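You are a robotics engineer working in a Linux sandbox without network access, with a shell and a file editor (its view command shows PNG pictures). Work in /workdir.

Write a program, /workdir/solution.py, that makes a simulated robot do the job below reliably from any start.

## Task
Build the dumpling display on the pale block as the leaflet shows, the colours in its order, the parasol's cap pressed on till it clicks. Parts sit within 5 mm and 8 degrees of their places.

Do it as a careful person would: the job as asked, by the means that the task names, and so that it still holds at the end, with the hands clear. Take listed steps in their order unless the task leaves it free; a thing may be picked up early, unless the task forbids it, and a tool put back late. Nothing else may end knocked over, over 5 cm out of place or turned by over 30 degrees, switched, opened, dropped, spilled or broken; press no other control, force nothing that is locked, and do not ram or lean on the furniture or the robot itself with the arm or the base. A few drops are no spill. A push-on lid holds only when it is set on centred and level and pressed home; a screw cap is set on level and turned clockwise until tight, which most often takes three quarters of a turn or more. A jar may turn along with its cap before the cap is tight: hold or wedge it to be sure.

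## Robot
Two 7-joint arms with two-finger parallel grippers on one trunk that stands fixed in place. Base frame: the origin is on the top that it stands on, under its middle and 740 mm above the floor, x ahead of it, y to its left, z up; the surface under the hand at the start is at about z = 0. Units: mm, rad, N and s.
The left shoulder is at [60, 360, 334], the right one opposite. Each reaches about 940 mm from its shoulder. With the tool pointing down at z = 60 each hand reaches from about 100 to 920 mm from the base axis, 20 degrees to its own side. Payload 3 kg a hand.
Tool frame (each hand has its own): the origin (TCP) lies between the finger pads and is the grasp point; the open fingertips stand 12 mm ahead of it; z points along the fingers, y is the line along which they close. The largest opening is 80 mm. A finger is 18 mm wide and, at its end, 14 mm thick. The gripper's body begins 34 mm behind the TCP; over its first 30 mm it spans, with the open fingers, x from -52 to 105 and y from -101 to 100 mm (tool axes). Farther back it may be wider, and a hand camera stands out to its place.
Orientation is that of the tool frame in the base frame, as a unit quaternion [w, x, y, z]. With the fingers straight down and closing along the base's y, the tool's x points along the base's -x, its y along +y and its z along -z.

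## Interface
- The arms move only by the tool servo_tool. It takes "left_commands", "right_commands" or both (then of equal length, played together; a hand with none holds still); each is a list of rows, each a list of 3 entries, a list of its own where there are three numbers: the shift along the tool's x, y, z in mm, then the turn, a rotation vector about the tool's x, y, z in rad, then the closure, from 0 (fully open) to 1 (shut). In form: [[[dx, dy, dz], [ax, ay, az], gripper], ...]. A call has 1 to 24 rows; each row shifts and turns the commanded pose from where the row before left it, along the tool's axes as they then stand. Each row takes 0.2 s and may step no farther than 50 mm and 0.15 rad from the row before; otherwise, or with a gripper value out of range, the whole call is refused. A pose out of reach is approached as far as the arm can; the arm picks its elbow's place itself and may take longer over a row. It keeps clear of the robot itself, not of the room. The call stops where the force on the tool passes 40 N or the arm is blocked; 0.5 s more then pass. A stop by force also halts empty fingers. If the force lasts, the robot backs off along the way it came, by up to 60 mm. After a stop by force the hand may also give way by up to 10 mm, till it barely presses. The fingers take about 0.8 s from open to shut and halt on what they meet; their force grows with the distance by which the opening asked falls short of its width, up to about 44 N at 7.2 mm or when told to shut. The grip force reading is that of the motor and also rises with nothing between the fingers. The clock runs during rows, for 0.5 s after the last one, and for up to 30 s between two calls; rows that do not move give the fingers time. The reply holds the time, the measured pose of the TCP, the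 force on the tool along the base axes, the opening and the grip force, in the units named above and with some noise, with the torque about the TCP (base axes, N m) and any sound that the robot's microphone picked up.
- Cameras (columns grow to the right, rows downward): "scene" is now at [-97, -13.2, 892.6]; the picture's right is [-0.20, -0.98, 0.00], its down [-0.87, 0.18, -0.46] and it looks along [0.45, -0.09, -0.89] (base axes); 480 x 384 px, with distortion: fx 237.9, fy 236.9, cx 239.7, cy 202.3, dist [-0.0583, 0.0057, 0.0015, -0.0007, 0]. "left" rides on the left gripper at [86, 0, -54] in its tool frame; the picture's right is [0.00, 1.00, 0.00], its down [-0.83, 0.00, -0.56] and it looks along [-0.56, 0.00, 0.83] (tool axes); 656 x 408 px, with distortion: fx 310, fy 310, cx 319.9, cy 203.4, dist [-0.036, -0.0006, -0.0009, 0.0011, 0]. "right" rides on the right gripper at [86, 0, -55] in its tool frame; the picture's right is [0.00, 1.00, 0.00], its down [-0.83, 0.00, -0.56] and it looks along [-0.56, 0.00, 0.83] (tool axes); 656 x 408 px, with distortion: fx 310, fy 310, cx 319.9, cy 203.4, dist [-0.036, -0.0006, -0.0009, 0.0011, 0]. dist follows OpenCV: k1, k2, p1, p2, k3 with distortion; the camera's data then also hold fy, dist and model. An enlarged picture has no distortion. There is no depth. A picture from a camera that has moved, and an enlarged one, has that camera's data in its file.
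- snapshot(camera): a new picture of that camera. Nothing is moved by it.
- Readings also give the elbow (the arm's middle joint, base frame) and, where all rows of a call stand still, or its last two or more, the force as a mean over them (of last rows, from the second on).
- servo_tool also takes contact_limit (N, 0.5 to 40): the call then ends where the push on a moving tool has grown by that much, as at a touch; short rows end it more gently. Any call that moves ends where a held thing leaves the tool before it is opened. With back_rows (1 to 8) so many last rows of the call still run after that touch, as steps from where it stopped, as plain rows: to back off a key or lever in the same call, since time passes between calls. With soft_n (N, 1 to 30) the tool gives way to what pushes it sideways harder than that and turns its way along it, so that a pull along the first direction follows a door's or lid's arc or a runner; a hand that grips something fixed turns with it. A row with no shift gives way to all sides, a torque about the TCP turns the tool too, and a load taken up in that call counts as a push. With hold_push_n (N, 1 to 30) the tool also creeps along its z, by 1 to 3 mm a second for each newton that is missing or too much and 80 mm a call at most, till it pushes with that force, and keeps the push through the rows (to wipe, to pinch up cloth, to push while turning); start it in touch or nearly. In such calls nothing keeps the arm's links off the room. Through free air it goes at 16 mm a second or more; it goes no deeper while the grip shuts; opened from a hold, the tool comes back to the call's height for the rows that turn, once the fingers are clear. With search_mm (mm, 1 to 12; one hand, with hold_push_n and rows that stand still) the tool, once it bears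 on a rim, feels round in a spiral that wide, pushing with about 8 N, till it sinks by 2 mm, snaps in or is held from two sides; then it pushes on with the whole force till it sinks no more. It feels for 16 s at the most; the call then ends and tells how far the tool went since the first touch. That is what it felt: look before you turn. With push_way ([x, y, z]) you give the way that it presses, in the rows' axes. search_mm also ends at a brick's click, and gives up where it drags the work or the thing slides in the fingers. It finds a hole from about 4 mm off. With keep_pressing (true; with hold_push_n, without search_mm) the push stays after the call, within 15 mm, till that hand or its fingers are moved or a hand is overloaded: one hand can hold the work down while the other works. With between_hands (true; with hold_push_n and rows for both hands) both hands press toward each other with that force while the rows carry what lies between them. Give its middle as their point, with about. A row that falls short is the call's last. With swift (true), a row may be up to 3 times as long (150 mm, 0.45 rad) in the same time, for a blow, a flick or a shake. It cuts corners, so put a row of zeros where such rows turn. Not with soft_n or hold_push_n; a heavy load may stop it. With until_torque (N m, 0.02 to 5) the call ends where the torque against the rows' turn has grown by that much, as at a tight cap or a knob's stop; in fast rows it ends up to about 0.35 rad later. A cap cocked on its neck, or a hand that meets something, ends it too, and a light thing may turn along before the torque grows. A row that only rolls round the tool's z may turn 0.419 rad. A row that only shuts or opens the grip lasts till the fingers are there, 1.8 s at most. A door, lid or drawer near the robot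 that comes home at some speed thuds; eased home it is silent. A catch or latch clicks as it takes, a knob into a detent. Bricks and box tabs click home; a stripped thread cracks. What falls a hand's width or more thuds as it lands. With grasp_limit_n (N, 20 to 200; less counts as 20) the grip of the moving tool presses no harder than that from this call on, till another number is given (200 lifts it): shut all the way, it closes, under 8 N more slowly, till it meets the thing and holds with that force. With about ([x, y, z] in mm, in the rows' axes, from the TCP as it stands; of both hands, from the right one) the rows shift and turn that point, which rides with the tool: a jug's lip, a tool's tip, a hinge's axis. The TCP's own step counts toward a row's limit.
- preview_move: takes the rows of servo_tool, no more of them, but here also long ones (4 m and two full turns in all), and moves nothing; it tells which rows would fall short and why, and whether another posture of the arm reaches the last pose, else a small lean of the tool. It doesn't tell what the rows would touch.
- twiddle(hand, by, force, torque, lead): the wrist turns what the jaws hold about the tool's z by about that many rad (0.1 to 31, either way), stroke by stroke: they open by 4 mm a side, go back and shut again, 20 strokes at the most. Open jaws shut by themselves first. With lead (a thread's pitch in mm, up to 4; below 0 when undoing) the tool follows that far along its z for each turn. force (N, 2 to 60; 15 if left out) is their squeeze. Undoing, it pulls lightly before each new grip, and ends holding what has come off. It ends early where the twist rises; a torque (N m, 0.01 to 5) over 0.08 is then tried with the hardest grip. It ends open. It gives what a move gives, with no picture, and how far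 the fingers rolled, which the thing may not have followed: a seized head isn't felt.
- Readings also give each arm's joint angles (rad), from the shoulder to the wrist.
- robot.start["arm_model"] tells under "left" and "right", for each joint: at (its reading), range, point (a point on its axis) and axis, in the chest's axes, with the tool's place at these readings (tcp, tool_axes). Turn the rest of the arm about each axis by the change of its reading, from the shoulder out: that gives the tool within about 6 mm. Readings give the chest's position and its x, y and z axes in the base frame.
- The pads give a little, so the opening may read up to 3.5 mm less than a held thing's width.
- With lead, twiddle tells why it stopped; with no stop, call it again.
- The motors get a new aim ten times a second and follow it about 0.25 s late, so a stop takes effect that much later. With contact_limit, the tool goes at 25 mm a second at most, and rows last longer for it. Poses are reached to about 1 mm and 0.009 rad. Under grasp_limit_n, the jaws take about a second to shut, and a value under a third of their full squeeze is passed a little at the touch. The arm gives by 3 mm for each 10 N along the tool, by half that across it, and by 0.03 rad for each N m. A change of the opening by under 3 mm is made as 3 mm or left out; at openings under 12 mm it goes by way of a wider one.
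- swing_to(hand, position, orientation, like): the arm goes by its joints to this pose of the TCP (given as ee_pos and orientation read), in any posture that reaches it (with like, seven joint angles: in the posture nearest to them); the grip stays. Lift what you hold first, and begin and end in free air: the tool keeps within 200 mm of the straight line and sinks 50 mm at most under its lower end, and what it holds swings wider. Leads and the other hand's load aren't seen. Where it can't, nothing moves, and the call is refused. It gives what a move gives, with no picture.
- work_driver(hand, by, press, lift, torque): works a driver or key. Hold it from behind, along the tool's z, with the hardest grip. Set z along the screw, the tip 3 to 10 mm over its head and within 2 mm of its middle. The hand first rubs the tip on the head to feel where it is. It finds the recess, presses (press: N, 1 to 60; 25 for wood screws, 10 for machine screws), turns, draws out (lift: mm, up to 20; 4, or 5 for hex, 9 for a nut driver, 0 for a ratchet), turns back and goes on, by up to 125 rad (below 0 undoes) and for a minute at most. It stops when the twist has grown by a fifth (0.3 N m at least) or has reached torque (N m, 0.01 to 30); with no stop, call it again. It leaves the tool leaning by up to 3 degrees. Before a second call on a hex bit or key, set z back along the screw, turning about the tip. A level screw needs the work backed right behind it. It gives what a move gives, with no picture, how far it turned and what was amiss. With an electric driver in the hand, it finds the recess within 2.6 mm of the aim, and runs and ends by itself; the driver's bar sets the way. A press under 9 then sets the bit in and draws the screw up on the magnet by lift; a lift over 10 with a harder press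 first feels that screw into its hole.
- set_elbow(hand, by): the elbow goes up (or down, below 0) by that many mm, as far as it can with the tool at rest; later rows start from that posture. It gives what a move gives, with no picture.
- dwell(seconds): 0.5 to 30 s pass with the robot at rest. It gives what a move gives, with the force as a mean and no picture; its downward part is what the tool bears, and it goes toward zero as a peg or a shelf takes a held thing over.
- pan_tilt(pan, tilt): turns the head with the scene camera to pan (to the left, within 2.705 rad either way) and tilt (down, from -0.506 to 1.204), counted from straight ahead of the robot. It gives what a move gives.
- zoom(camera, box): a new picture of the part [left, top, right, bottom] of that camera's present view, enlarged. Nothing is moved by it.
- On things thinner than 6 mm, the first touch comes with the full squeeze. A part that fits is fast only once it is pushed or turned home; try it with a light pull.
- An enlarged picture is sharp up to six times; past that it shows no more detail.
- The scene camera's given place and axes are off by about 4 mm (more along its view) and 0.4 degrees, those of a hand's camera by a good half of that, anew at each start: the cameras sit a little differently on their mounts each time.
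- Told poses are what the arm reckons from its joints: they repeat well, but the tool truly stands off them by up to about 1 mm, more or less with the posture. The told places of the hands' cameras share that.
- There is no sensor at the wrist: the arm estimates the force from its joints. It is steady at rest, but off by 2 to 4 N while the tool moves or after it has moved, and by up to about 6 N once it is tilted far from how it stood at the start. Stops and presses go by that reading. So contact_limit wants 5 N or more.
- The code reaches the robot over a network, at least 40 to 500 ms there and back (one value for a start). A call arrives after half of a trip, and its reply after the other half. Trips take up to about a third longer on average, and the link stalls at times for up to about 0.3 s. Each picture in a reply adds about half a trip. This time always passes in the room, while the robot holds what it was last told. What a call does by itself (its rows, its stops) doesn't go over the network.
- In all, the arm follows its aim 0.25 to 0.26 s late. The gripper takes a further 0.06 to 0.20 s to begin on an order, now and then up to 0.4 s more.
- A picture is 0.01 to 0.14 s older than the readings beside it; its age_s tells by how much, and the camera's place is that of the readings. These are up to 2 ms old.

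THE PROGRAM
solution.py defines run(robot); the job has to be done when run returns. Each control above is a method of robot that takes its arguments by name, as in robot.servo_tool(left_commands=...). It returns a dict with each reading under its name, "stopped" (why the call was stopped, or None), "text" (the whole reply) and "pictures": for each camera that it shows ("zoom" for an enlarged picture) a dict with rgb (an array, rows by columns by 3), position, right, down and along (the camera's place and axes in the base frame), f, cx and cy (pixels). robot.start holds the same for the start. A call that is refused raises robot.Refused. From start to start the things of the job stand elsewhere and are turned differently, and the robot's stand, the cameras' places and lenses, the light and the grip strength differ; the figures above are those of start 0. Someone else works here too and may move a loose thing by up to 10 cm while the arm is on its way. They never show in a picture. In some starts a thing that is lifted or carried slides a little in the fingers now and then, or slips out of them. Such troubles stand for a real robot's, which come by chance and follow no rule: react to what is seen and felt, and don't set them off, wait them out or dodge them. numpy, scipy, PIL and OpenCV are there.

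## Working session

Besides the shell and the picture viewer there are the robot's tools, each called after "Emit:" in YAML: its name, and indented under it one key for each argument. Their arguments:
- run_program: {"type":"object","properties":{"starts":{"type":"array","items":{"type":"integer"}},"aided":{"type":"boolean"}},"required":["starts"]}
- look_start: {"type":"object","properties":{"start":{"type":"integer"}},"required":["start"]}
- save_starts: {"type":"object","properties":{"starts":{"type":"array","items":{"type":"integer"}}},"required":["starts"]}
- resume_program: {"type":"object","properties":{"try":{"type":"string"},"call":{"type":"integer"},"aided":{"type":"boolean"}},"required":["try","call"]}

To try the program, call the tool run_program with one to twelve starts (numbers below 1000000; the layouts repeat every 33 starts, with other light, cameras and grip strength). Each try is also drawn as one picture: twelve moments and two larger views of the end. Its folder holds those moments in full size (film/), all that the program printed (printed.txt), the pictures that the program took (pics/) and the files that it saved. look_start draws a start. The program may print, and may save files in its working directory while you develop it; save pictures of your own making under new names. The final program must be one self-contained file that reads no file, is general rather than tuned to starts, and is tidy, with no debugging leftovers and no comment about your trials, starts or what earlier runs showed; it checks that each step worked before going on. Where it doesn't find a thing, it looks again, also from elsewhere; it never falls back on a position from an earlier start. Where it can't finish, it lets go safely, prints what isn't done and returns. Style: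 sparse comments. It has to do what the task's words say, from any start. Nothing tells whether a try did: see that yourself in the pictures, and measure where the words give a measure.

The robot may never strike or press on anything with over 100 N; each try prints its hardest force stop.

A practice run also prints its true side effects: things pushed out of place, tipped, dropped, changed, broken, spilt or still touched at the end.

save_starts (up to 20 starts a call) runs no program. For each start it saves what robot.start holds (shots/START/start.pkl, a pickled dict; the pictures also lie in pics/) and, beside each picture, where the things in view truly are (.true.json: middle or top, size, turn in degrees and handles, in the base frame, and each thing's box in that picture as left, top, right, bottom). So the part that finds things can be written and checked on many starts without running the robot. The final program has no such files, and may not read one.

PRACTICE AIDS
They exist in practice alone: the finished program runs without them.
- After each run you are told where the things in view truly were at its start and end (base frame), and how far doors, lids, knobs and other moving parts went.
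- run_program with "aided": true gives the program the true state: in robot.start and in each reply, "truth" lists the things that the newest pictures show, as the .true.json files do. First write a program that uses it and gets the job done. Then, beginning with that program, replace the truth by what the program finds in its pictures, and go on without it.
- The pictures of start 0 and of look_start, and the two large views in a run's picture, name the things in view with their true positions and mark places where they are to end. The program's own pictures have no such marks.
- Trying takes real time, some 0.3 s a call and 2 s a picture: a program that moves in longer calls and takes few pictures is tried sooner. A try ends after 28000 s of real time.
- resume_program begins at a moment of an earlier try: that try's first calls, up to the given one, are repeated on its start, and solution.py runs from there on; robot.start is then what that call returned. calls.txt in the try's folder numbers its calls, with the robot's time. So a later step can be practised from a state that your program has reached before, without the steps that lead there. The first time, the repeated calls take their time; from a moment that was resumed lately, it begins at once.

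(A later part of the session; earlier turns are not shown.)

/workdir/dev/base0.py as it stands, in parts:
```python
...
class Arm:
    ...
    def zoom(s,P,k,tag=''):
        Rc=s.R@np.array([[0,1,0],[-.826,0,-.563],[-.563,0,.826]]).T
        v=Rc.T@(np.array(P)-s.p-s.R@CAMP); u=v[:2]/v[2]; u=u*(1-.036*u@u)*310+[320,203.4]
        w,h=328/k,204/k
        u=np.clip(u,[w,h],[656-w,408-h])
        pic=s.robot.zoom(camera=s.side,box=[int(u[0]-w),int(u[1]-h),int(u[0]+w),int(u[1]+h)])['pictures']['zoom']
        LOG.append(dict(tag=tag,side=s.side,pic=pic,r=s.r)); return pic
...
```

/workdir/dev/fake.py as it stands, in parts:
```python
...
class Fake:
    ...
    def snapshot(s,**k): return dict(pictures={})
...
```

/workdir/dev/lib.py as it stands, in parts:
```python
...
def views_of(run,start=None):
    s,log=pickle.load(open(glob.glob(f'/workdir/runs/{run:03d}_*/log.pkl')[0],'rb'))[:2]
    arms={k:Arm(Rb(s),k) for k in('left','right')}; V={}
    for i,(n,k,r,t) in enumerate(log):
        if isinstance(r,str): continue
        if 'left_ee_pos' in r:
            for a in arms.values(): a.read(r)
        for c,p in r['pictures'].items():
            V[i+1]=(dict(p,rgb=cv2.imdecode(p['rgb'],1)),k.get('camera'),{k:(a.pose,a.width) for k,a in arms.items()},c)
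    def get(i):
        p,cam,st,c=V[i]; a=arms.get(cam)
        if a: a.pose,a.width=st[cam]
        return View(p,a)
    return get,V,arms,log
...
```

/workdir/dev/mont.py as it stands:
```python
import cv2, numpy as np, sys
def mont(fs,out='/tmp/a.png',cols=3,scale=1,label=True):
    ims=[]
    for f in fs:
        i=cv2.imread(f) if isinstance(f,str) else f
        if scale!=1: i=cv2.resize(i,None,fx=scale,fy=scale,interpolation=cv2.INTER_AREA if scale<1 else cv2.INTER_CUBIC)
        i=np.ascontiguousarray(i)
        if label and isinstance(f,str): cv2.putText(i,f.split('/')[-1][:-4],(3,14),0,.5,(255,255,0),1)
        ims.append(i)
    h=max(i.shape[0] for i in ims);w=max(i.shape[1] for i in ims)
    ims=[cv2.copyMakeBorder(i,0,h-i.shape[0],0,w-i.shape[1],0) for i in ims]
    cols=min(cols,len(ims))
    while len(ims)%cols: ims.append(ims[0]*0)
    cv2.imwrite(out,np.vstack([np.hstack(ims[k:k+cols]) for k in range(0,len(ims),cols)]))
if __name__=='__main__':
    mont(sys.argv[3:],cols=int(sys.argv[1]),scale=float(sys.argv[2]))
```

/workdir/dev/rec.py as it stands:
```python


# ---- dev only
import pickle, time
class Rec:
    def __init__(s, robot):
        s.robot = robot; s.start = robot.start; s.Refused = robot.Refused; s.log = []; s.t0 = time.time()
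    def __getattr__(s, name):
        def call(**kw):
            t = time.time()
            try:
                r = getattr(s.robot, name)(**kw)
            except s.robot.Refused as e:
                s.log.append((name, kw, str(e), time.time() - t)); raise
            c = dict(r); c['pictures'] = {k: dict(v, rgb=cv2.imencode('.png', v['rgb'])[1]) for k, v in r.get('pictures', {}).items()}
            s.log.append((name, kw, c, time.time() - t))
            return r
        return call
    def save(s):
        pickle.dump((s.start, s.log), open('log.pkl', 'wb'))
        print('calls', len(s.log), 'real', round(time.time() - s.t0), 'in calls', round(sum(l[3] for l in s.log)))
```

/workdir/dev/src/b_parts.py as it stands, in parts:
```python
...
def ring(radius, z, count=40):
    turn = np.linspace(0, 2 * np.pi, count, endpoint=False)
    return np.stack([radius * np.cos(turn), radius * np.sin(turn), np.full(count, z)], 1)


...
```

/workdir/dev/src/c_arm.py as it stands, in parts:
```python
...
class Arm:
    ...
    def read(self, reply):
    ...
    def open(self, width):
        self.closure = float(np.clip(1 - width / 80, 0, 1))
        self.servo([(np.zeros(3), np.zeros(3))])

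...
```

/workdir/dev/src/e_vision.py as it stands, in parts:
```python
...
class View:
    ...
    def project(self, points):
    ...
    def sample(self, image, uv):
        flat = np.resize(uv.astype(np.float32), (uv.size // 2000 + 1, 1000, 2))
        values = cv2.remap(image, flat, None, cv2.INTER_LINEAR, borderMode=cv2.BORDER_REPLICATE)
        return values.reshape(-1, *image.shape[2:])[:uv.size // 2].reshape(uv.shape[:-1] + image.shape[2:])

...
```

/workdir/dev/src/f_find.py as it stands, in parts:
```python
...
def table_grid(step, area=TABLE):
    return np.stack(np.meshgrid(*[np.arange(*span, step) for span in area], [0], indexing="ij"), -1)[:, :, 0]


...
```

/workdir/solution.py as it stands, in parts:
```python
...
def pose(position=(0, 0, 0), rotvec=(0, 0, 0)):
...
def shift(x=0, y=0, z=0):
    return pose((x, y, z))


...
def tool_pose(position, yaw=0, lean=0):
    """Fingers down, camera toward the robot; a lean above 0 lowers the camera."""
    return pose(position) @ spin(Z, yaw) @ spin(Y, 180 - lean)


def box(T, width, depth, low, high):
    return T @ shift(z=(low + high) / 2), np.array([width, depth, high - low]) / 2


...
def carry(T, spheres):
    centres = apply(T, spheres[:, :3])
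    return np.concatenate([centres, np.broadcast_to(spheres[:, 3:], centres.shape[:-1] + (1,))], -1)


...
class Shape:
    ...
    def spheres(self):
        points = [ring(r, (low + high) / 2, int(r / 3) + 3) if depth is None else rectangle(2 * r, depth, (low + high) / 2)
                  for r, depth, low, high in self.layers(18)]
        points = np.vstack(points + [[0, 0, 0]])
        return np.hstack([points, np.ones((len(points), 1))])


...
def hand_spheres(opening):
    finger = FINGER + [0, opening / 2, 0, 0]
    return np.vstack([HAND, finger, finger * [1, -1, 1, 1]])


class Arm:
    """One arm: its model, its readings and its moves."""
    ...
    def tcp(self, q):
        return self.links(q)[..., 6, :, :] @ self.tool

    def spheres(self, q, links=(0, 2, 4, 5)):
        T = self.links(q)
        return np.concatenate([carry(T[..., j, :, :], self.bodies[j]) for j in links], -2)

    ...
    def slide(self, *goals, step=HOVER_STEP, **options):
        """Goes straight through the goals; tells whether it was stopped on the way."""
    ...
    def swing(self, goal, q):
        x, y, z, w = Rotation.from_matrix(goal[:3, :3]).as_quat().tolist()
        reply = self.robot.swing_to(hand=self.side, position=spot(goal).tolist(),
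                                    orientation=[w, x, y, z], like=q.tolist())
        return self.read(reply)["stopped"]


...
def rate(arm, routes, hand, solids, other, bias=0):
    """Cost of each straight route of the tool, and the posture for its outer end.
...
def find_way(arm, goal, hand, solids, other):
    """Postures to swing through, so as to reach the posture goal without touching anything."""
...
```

```bash
cd /workdir; cat > dev/survey1.py <<'E'
np.set_printoptions(precision=1,suppress=True)
def run(robot):
    r=Rec(robot)
    try: go(r)
    finally: r.save()
def go(r):
    L,R=arms=Arm(r,'left'),Arm(r,'right')
    room=[box(np.eye(4),3000,3000,-100,265),box(shift(-30),200,130,0,1000),box(shift(0,-640),3000,220,0,2000)]
    for a in arms:
        a.closure=1.; a.slide(shift(z=400-a.pose[2,3])@a.pose)
    for a,s in ((L,1),(R,-1)):
        o=arms[1-arms.index(a)]; other=np.vstack([o.spheres(o.q),carry(o.pose,hand_spheres(0))])
        G=tool_pose((420,s*340,600),0,-34)
        c,q=rate(a,G[None,None],hand_spheres(0),room,other)
        way=find_way(a,q[0],hand_spheres(0),room,other)
        for w in way[:-1]: a.swing(a.tcp(w),w)
        a.swing(G,q[0]); print(len(way),a.q,end=' ')
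    for c in ('scene','left','right'): r.snapshot(camera=c)
    r.zoom(camera='left',box=[90,90,418,294]); r.zoom(camera='right',box=[164,90,492,294])
    r.zoom(camera='scene',box=[120,110,360,302])
E
cat dev/src/[a-f]_*.py dev/rec.py dev/survey1.py > solution.py
```

```text
(no output)
```

Emit:
run_program:
  starts: [0,1,2]
  aided: true

```text
start 0: the program ran to its end; ended at 10 s after 10 calls; force stops 0; side effects: none; picture: runs/014_start0/film.png
truly, at the start (base frame, mm): bamboo stick middle [405.0, -361.0, 85.0], turned -104.0 degrees; bamboo stick middle [394.0, -405.0, 85.0], turned -104.0 degrees; bamboo stick middle [383.0, -449.0, 85.0], turned -104.0 degrees; bamboo stick middle [372.0, -492.0, 85.0], turned -104.0 degrees; green dumpling middle [261.0, 207.0, 18.0], turned -113.0 degrees; white dumpling middle [400.0, 215.0, 18.0], turned -113.0 degrees; pink dumpling middle [253.0, 345.0, 18.0], turned -113.0 degrees; brown dumpling middle [318.0, 182.0, 18.0], turned -113.0 degrees; yellow dumpling middle [310.0, 321.0, 18.0], turned -113.0 degrees; green dumpling middle [367.0, 296.0, 18.0], turned -113.0 degrees; green dumpling middle [229.0, 288.0, 18.0], turned -113.0 degrees; white dumpling middle [343.0, 239.0, 18.0], turned -113.0 degrees; pink dumpling middle [375.0, 158.0, 18.0], turned -113.0 degrees; brown dumpling middle [204.0, 231.0, 18.0], turned -113.0 degrees; yellow dumpling middle [424.0, 272.0, 18.0], turned -113.0 degrees; green dumpling middle [286.0, 264.0, 18.0], turned -113.0 degrees
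truly, at the end (base frame, mm): bamboo stick middle [405.0, -361.0, 85.0], turned -104.0 degrees; bamboo stick middle [394.0, -405.0, 85.0], turned -104.0 degrees; bamboo stick middle [383.0, -449.0, 85.0], turned -104.0 degrees; bamboo stick middle [372.0, -492.0, 85.0], turned -104.0 degrees; green dumpling middle [261.0, 207.0, 18.0], turned -113.0 degrees; white dumpling middle [400.0, 215.0, 18.0], turned -113.0 degrees; pink dumpling middle [253.0, 345.0, 18.0], turned -113.0 degrees; brown dumpling middle [318.0, 182.0, 18.0], turned -113.0 degrees; yellow dumpling middle [310.0, 321.0, 18.0], turned -113.0 degrees; green dumpling middle [367.0, 296.0, 18.0], turned -113.0 degrees; green dumpling middle [229.0, 288.0, 18.0], turned -113.0 degrees; white dumpling middle [343.0, 239.0, 18.0], turned -113.0 degrees; pink dumpling middle [375.0, 158.0, 18.0], turned -113.0 degrees; brown dumpling middle [204.0, 231.0, 18.0], turned -113.0 degrees; yellow dumpling middle [424.0, 272.0, 18.0], turned -113.0 degrees; green dumpling middle [286.0, 264.0, 18.0], turned -113.0 degrees
1 [ 0.1 -0.1 -0.1  1.5  0.   2.4  0.1] 1 [ 0.  -0.1  0.   1.5  0.   2.4  0. ] calls 10 real 15 in calls 15

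start 1: the program ran to its end; ended at 11 s after 10 calls; force stops 0; side effects: none; picture: runs/014_start1/film.png
truly, at the start (base frame, mm): bamboo stick middle [372.0, -170.0, 85.0], turned -89.0 degrees; bamboo stick middle [373.0, -215.0, 85.0], turned -89.0 degrees; bamboo stick middle [373.0, -260.0, 85.0], turned -89.0 degrees; bamboo stick middle [374.0, -305.0, 85.0], turned -89.0 degrees; green dumpling middle [365.0, 336.0, 18.0], turned -92.0 degrees; white dumpling middle [491.0, 393.0, 18.0], turned -92.0 degrees; pink dumpling middle [308.0, 462.0, 18.0], turned -92.0 degrees; brown dumpling middle [427.0, 333.0, 18.0], turned -92.0 degrees; yellow dumpling middle [370.0, 460.0, 18.0], turned -92.0 degrees; green dumpling middle [431.0, 457.0, 18.0], turned -92.0 degrees; green dumpling middle [305.0, 400.0, 18.0], turned -92.0 degrees; white dumpling middle [429.0, 395.0, 18.0], turned -92.0 degrees; pink dumpling middle [489.0, 331.0, 18.0], turned -92.0 degrees; brown dumpling middle [303.0, 338.0, 18.0], turned -92.0 degrees; yellow dumpling middle [493.0, 455.0, 18.0], turned -92.0 degrees; green dumpling middle [367.0, 398.0, 18.0], turned -92.0 degrees
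truly, at the end (base frame, mm): bamboo stick middle [372.0, -170.0, 85.0], turned -89.0 degrees; bamboo stick middle [373.0, -215.0, 85.0], turned -89.0 degrees; bamboo stick middle [373.0, -260.0, 85.0], turned -89.0 degrees; bamboo stick middle [374.0, -305.0, 85.0], turned -89.0 degrees; green dumpling middle [365.0, 336.0, 18.0], turned -92.0 degrees; white dumpling middle [491.0, 393.0, 18.0], turned -92.0 degrees; pink dumpling middle [308.0, 462.0, 18.0], turned -92.0 degrees; brown dumpling middle [427.0, 333.0, 18.0], turned -92.0 degrees; yellow dumpling middle [370.0, 460.0, 18.0], turned -92.0 degrees; green dumpling middle [431.0, 457.0, 18.0], turned -92.0 degrees; green dumpling middle [305.0, 400.0, 18.0], turned -92.0 degrees; white dumpling middle [429.0, 395.0, 18.0], turned -92.0 degrees; pink dumpling middle [489.0, 331.0, 18.0], turned -92.0 degrees; brown dumpling middle [303.0, 338.0, 18.0], turned -92.0 degrees; yellow dumpling middle [493.0, 455.0, 18.0], turned -92.0 degrees; green dumpling middle [367.0, 398.0, 18.0], turned -92.0 degrees
1 [ 0.  -0.1  0.   1.5  0.   2.4  0.1] 1 [ 0.  -0.1  0.   1.5  0.   2.4  0. ] calls 10 real 15 in calls 15

start 2: the program ran to its end; ended at 8 s after 10 calls; force stops 0; side effects: none; picture: runs/014_start2/film.png
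truly, at the start (base frame, mm): bamboo stick middle [425.0, -355.0, 85.0], turned -92.0 degrees; bamboo stick middle [424.0, -400.0, 85.0], turned -92.0 degrees; bamboo stick middle [422.0, -445.0, 85.0], turned -92.0 degrees; bamboo stick middle [420.0, -490.0, 85.0], turned -92.0 degrees; green dumpling middle [265.0, 195.0, 18.0], turned -105.0 degrees; white dumpling middle [401.0, 222.0, 18.0], turned -105.0 degrees; pink dumpling middle [238.0, 331.0, 18.0], turned -105.0 degrees; brown dumpling middle [325.0, 178.0, 18.0], turned -105.0 degrees; yellow dumpling middle [298.0, 314.0, 18.0], turned -105.0 degrees; green dumpling middle [358.0, 298.0, 18.0], turned -105.0 degrees; green dumpling middle [222.0, 271.0, 18.0], turned -105.0 degrees; white dumpling middle [341.0, 238.0, 18.0], turned -105.0 degrees; pink dumpling middle [385.0, 162.0, 18.0], turned -105.0 degrees; brown dumpling middle [205.0, 211.0, 18.0], turned -105.0 degrees; yellow dumpling middle [417.0, 282.0, 18.0], turned -105.0 degrees; green dumpling middle [281.0, 254.0, 18.0], turned -105.0 degrees
truly, at the end (base frame, mm): bamboo stick middle [425.0, -355.0, 85.0], turned -92.0 degrees; bamboo stick middle [424.0, -400.0, 85.0], turned -92.0 degrees; bamboo stick middle [422.0, -445.0, 85.0], turned -92.0 degrees; bamboo stick middle [420.0, -490.0, 85.0], turned -92.0 degrees; green dumpling middle [265.0, 195.0, 18.0], turned -105.0 degrees; white dumpling middle [401.0, 222.0, 18.0], turned -105.0 degrees; pink dumpling middle [238.0, 331.0, 18.0], turned -105.0 degrees; brown dumpling middle [325.0, 178.0, 18.0], turned -105.0 degrees; yellow dumpling middle [298.0, 314.0, 18.0], turned -105.0 degrees; green dumpling middle [358.0, 298.0, 18.0], turned -105.0 degrees; green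 dumpling middle [222.0, 271.0, 18.0], turned -105.0 degrees; white dumpling middle [341.0, 238.0, 18.0], turned -105.0 degrees; pink dumpling middle [385.0, 162.0, 18.0], turned -105.0 degrees; brown dumpling middle [205.0, 211.0, 18.0], turned -105.0 degrees; yellow dumpling middle [417.0, 282.0, 18.0], turned -105.0 degrees; green dumpling middle [281.0, 254.0, 18.0], turned -105.0 degrees
1 [ 0.  -0.1  0.   1.5  0.   2.4  0. ] 1 [ 0.  -0.1  0.   1.5  0.   2.4  0.1] calls 10 real 13 in calls 13
```

```bash
ls /workdir/runs
```

```text
002_start1
004_start3
005_start3
006_start3
007_start3
008_start3
009_start3
010_start3
011_start3
012_start3
013_start3
014_start0
014_start1
014_start2
```

```bash
cd /workdir; ls runs/014_start0/pics; python3 dev/mont.py 3 1 $(ls runs/014_start0/pics/*.png) $(ls runs/014_start2/pics/*.png | head -3)
```

```text
000_left.json
000_left.png
000_right.json
000_right.png
000_scene.json
000_scene.png
006_scene.json
006_scene.png
007_left.json
007_left.png
008_right.json
008_right.png
009_zoom.json
009_zoom.png
010_zoom.json
010_zoom.png
011_zoom.json
011_zoom.png
```

View /tmp/a.png

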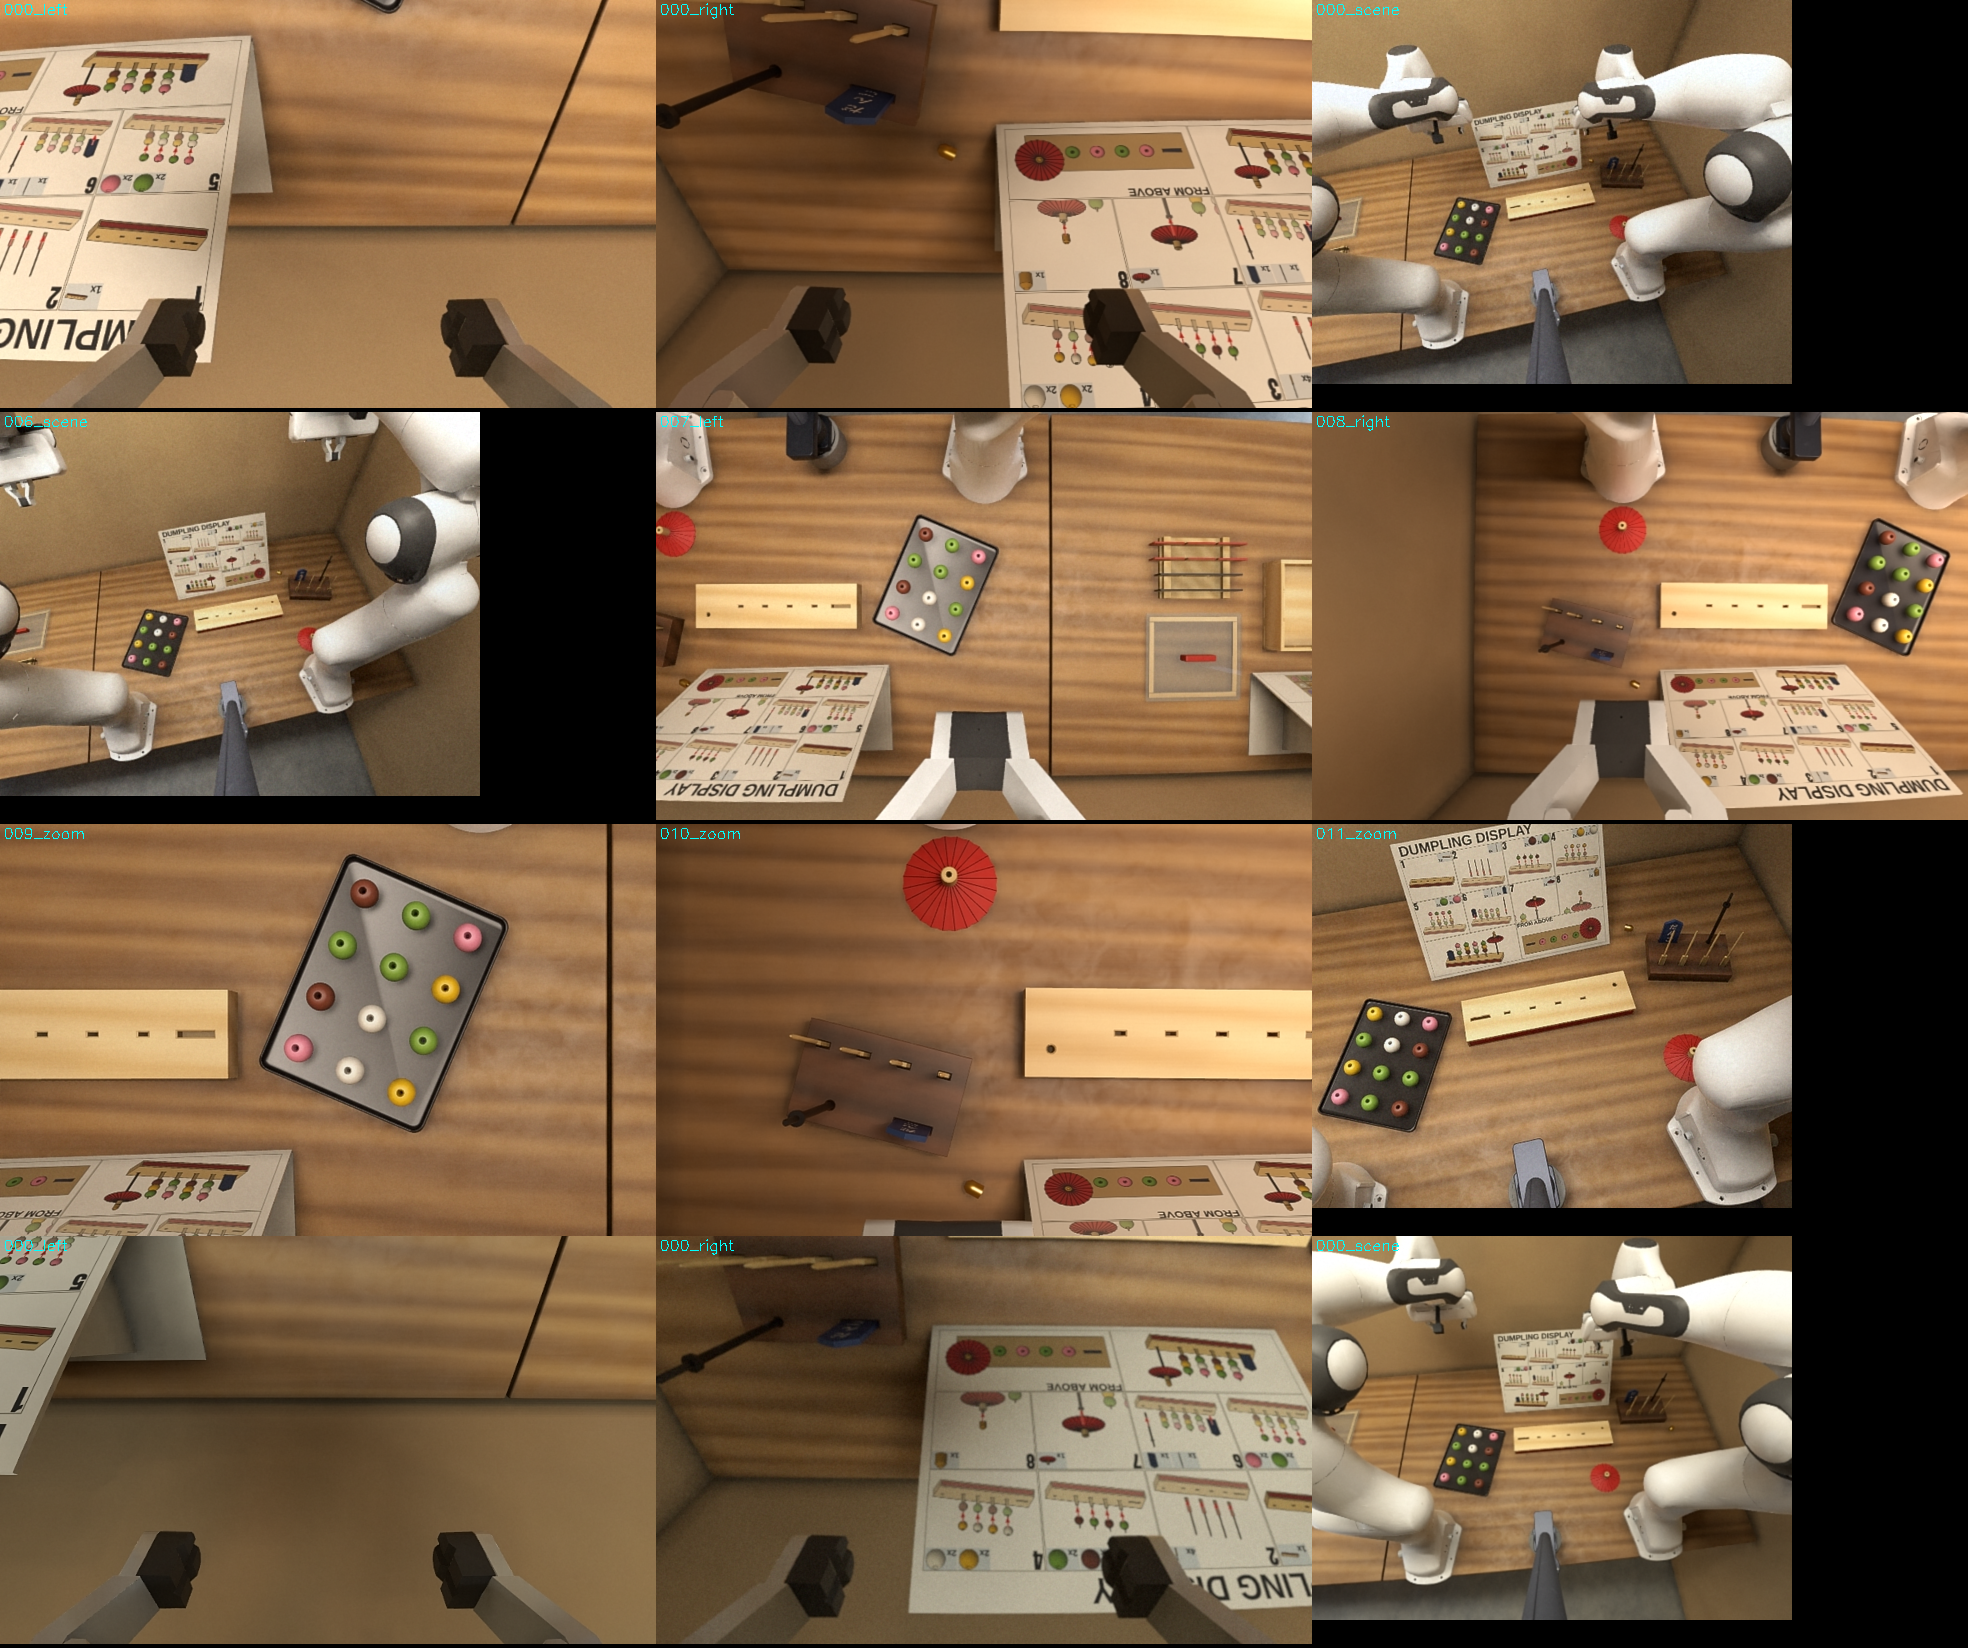

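```bash
cd /workdir; python3 - <<'E'
import re
s=open('dev/lib.py').read()
s=s.replace("glob.glob(f'/workdir/runs/{run:03d}_*/log.pkl')[0]","glob.glob(f'/workdir/runs/{run:03d}_start{\"*\" if start is None else start}/log.pkl')[0]")
open('dev/lib.py','w').write(s)
E
python3 - <<'E'
from dev.lib import *
for st in (0,1,2):
    get,V,arms,log=views_of(14,st)
    tr={}
    for n,k,r,t in log:
        for th in (r.get('truth') or []):
            tr[(th['name'],tuple(th['centre']))]=th
    print(st,[(k[0],k[1],t['yaw']) for k,t in tr.items() if 'dump' not in k[0]])
    for i in (5,6,7):
        v=get(i); g=table_grid(10,((150,550),(-500,500))).reshape(-1,3)
        ref=np.median(v.sample(v.logs,v.project(g)),0)
        out={}
        for (n,c),th in tr.items():
            if 'dump' in n: P=ring(9,10)+c
            elif 'canopy' in n: P=ring(35,-10)+c
            else: continue
            uv=v.project(P)
            if (uv<0).any() or (uv>v.size).any(): continue
            out.setdefault(n.split()[0][:3],[]).append(np.median(v.sample(v.logs,uv),0)-ref)
        f=lambda d:np.array([d[0]-d[1],d[2]-d[1],d[1]]).round(2)
        print(' ',V[i][1],f(ref),*[f'{k}{f(np.median(o,0))}' for k,o in sorted(out.items())])
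get,V,arms,log=views_of(14,0); v=get(7); g=table_grid(10,((150,550),(-500,500))).reshape(-1,3); ref=np.median(v.sample(v.logs,v.project(g)),0)
d=v.logs[268:277,319:328]-ref; print((d[...,2]-d[...,1]).round(1)); print((d[...,0]-d[...,1]).round(1)); print(d[...,1].round(1))
E
```

```text
0 [('bamboo stick', (405.0, -361.0, 85.0), -104.0), ('bamboo stick', (394.0, -405.0, 85.0), -104.0), ('bamboo stick', (383.0, -449.0, 85.0), -104.0), ('bamboo stick', (372.0, -492.0, 85.0), -104.0)]
  scene [ 0.28 -0.42  4.84] bro[ 0.12  0.21 -0.64] gre[-0.37 -0.14 -0.13] pin[-0.    0.41 -0.19] whi[-0.24  0.35  0.05] yel[-0.14 -0.11 -0.11]
  left [ 0.28 -0.4   4.88] bro[ 0.18  0.16 -0.36] gre[-0.42 -0.32  0.29] pin[0.16 0.44 0.17] whi[-0.23  0.3   0.61] yel[-0.07 -0.62  0.41]
  right [ 0.32 -0.41  4.97] bro[ 0.15  0.16 -0.32] gre[-0.41 -0.28  0.3 ] pin[0.01 0.41 0.22] whi[-0.31  0.34  0.53] yel[-0.2  -0.4   0.41]
1 [('bamboo stick', (372.0, -170.0, 85.0), -89.0), ('bamboo stick', (373.0, -215.0, 85.0), -89.0), ('bamboo stick', (373.0, -260.0, 85.0), -89.0), ('bamboo stick', (374.0, -305.0, 85.0), -89.0)]
  scene [ 0.3  -0.41  4.68] bro[ 0.13  0.18 -0.6 ] gre[-0.42 -0.23  0.04] pin[ 0.1   0.43 -0.06] whi[-0.23  0.31  0.33] yel[-0.1  -0.46  0.15]
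  left [ 0.27 -0.41  4.79] bro[ 0.27  0.11 -0.39] gre[-0.45 -0.33  0.42] pin[0.15 0.46 0.27] whi[-0.24  0.32  0.68] yel[-0.08 -0.53  0.51]
  right [ 0.24 -0.31  4.86] bro[ 0.25  0.1  -0.46] gre[-0.44 -0.41  0.31] pin[0.18 0.38 0.13] whi[-0.22  0.24  0.58]
2 [('bamboo stick', (425.0, -355.0, 85.0), -92.0), ('bamboo stick', (424.0, -400.0, 85.0), -92.0), ('bamboo stick', (422.0, -445.0, 85.0), -92.0), ('bamboo stick', (420.0, -490.0, 85.0), -92.0)]
  scene [ 0.3  -0.45  4.78] bro[ 0.18  0.16 -0.54] gre[-0.48 -0.35  0.18] pin[0.13 0.46 0.1 ] whi[-0.25  0.32  0.55] yel[-0.1  -0.66  0.36]
  left [ 0.23 -0.36  4.78] bro[ 0.21  0.14 -0.38] gre[-0.43 -0.34  0.27] pin[0.18 0.42 0.15] whi[-0.21  0.27  0.57] yel[-0.04 -0.71  0.39]
  right [ 0.24 -0.35  4.84] bro[ 0.26  0.07 -0.6 ] gre[-0.47 -0.45  0.14] pin[ 0.23  0.4  -0.01] whi[-0.21  0.24  0.46] yel[-0.04 -0.87  0.26]
[[-0.2 -0.3 -0.4 -0.4 -0.2 -0.1 -0.   0.   0. ]
 [-0.5 -0.8 -0.9 -0.8 -0.6 -0.3 -0.2 -0.1 -0. ]
 [-0.7 -0.7 -0.5 -0.4 -0.4 -0.5 -0.5 -0.3 -0.1]
 [-0.7 -0.5 -0.2 -0.1 -0.1 -0.2 -0.3 -0.4 -0.3]
 [-0.8 -0.5 -0.2 -0.   0.   0.  -0.  -0.1 -0.2]
 [-0.6 -0.7 -0.4 -0.2 -0.1  0.   0.   0.  -0.1]
 [-0.3 -0.5 -0.6 -0.6 -0.3 -0.2 -0.   0.  -0. ]
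 [-0.1 -0.2 -0.3 -0.5 -0.6 -0.5 -0.2 -0.1 -0.1]
 [-0.  -0.  -0.1 -0.2 -0.3 -0.4 -0.2 -0.1 -0.1]]
[[ 0.1  0.1  0.2  0.1  0.1  0.1  0.   0.   0. ]
 [ 0.2  0.2  0.2  0.2  0.2  0.1  0.1  0.   0. ]
 [ 0.2  0.1  0.   0.   0.   0.1  0.1  0.1  0.1]
 [ 0.2  0.1 -0.  -0.1 -0.1 -0.   0.   0.1  0.1]
 [ 0.2  0.1 -0.  -0.1 -0.1 -0.1 -0.1 -0.   0. ]
 [ 0.2  0.2  0.1 -0.  -0.1 -0.1 -0.1 -0.1 -0. ]
 [ 0.1  0.2  0.2  0.1  0.  -0.  -0.1 -0.1 -0. ]
 [ 0.1  0.1  0.1  0.2  0.2  0.1  0.  -0.  -0. ]
 [ 0.   0.   0.1  0.1  0.1  0.1  0.1  0.   0. ]]
[[-0.6 -0.7 -0.7 -0.7 -0.5 -0.4 -0.3 -0.3 -0.3]
 [-0.8 -0.8 -0.8 -0.7 -0.7 -0.6 -0.5 -0.4 -0.3]
 [-0.8 -0.6 -0.4 -0.3 -0.4 -0.6 -0.6 -0.6 -0.4]
 [-0.7 -0.4 -0.   0.1  0.1 -0.1 -0.4 -0.6 -0.5]
 [-0.8 -0.5 -0.1  0.2  0.3  0.2  0.1 -0.2 -0.3]
 [-0.8 -0.7 -0.4 -0.2  0.1  0.2  0.3  0.2 -0.1]
 [-0.6 -0.7 -0.7 -0.6 -0.4 -0.1  0.1  0.1 -0. ]
 [-0.4 -0.5 -0.6 -0.7 -0.7 -0.6 -0.3 -0.1 -0.2]
 [-0.3 -0.4 -0.4 -0.4 -0.5 -0.6 -0.4 -0.3 -0.2]]
```

```bash
cd /workdir; sed -i 's/tool_pose((420,s\*340,600),0,-34)/tool_pose((420,s*340,600),0,-22)/; s/r.zoom(camera=.left.,box=\[90,90,418,294\]); r.zoom(camera=.right.,box=\[164,90,492,294\])/r.zoom(camera="right",box=[190,30,518,234])/; s/^    r.zoom(camera=.scene.*$//; s/print(len(way),a.q,end=. .)/pass/' dev/survey1.py; tail -6 dev/survey1.py; cat dev/src/[a-f]_*.py dev/rec.py dev/survey1.py > solution.py
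```

```text
        way=find_way(a,q[0],hand_spheres(0),room,other)
        for w in way[:-1]: a.swing(a.tcp(w),w)
        a.swing(G,q[0]); pass
    for c in ('scene','left','right'): r.snapshot(camera=c)
    r.zoom(camera="right",box=[190,30,518,234])
```

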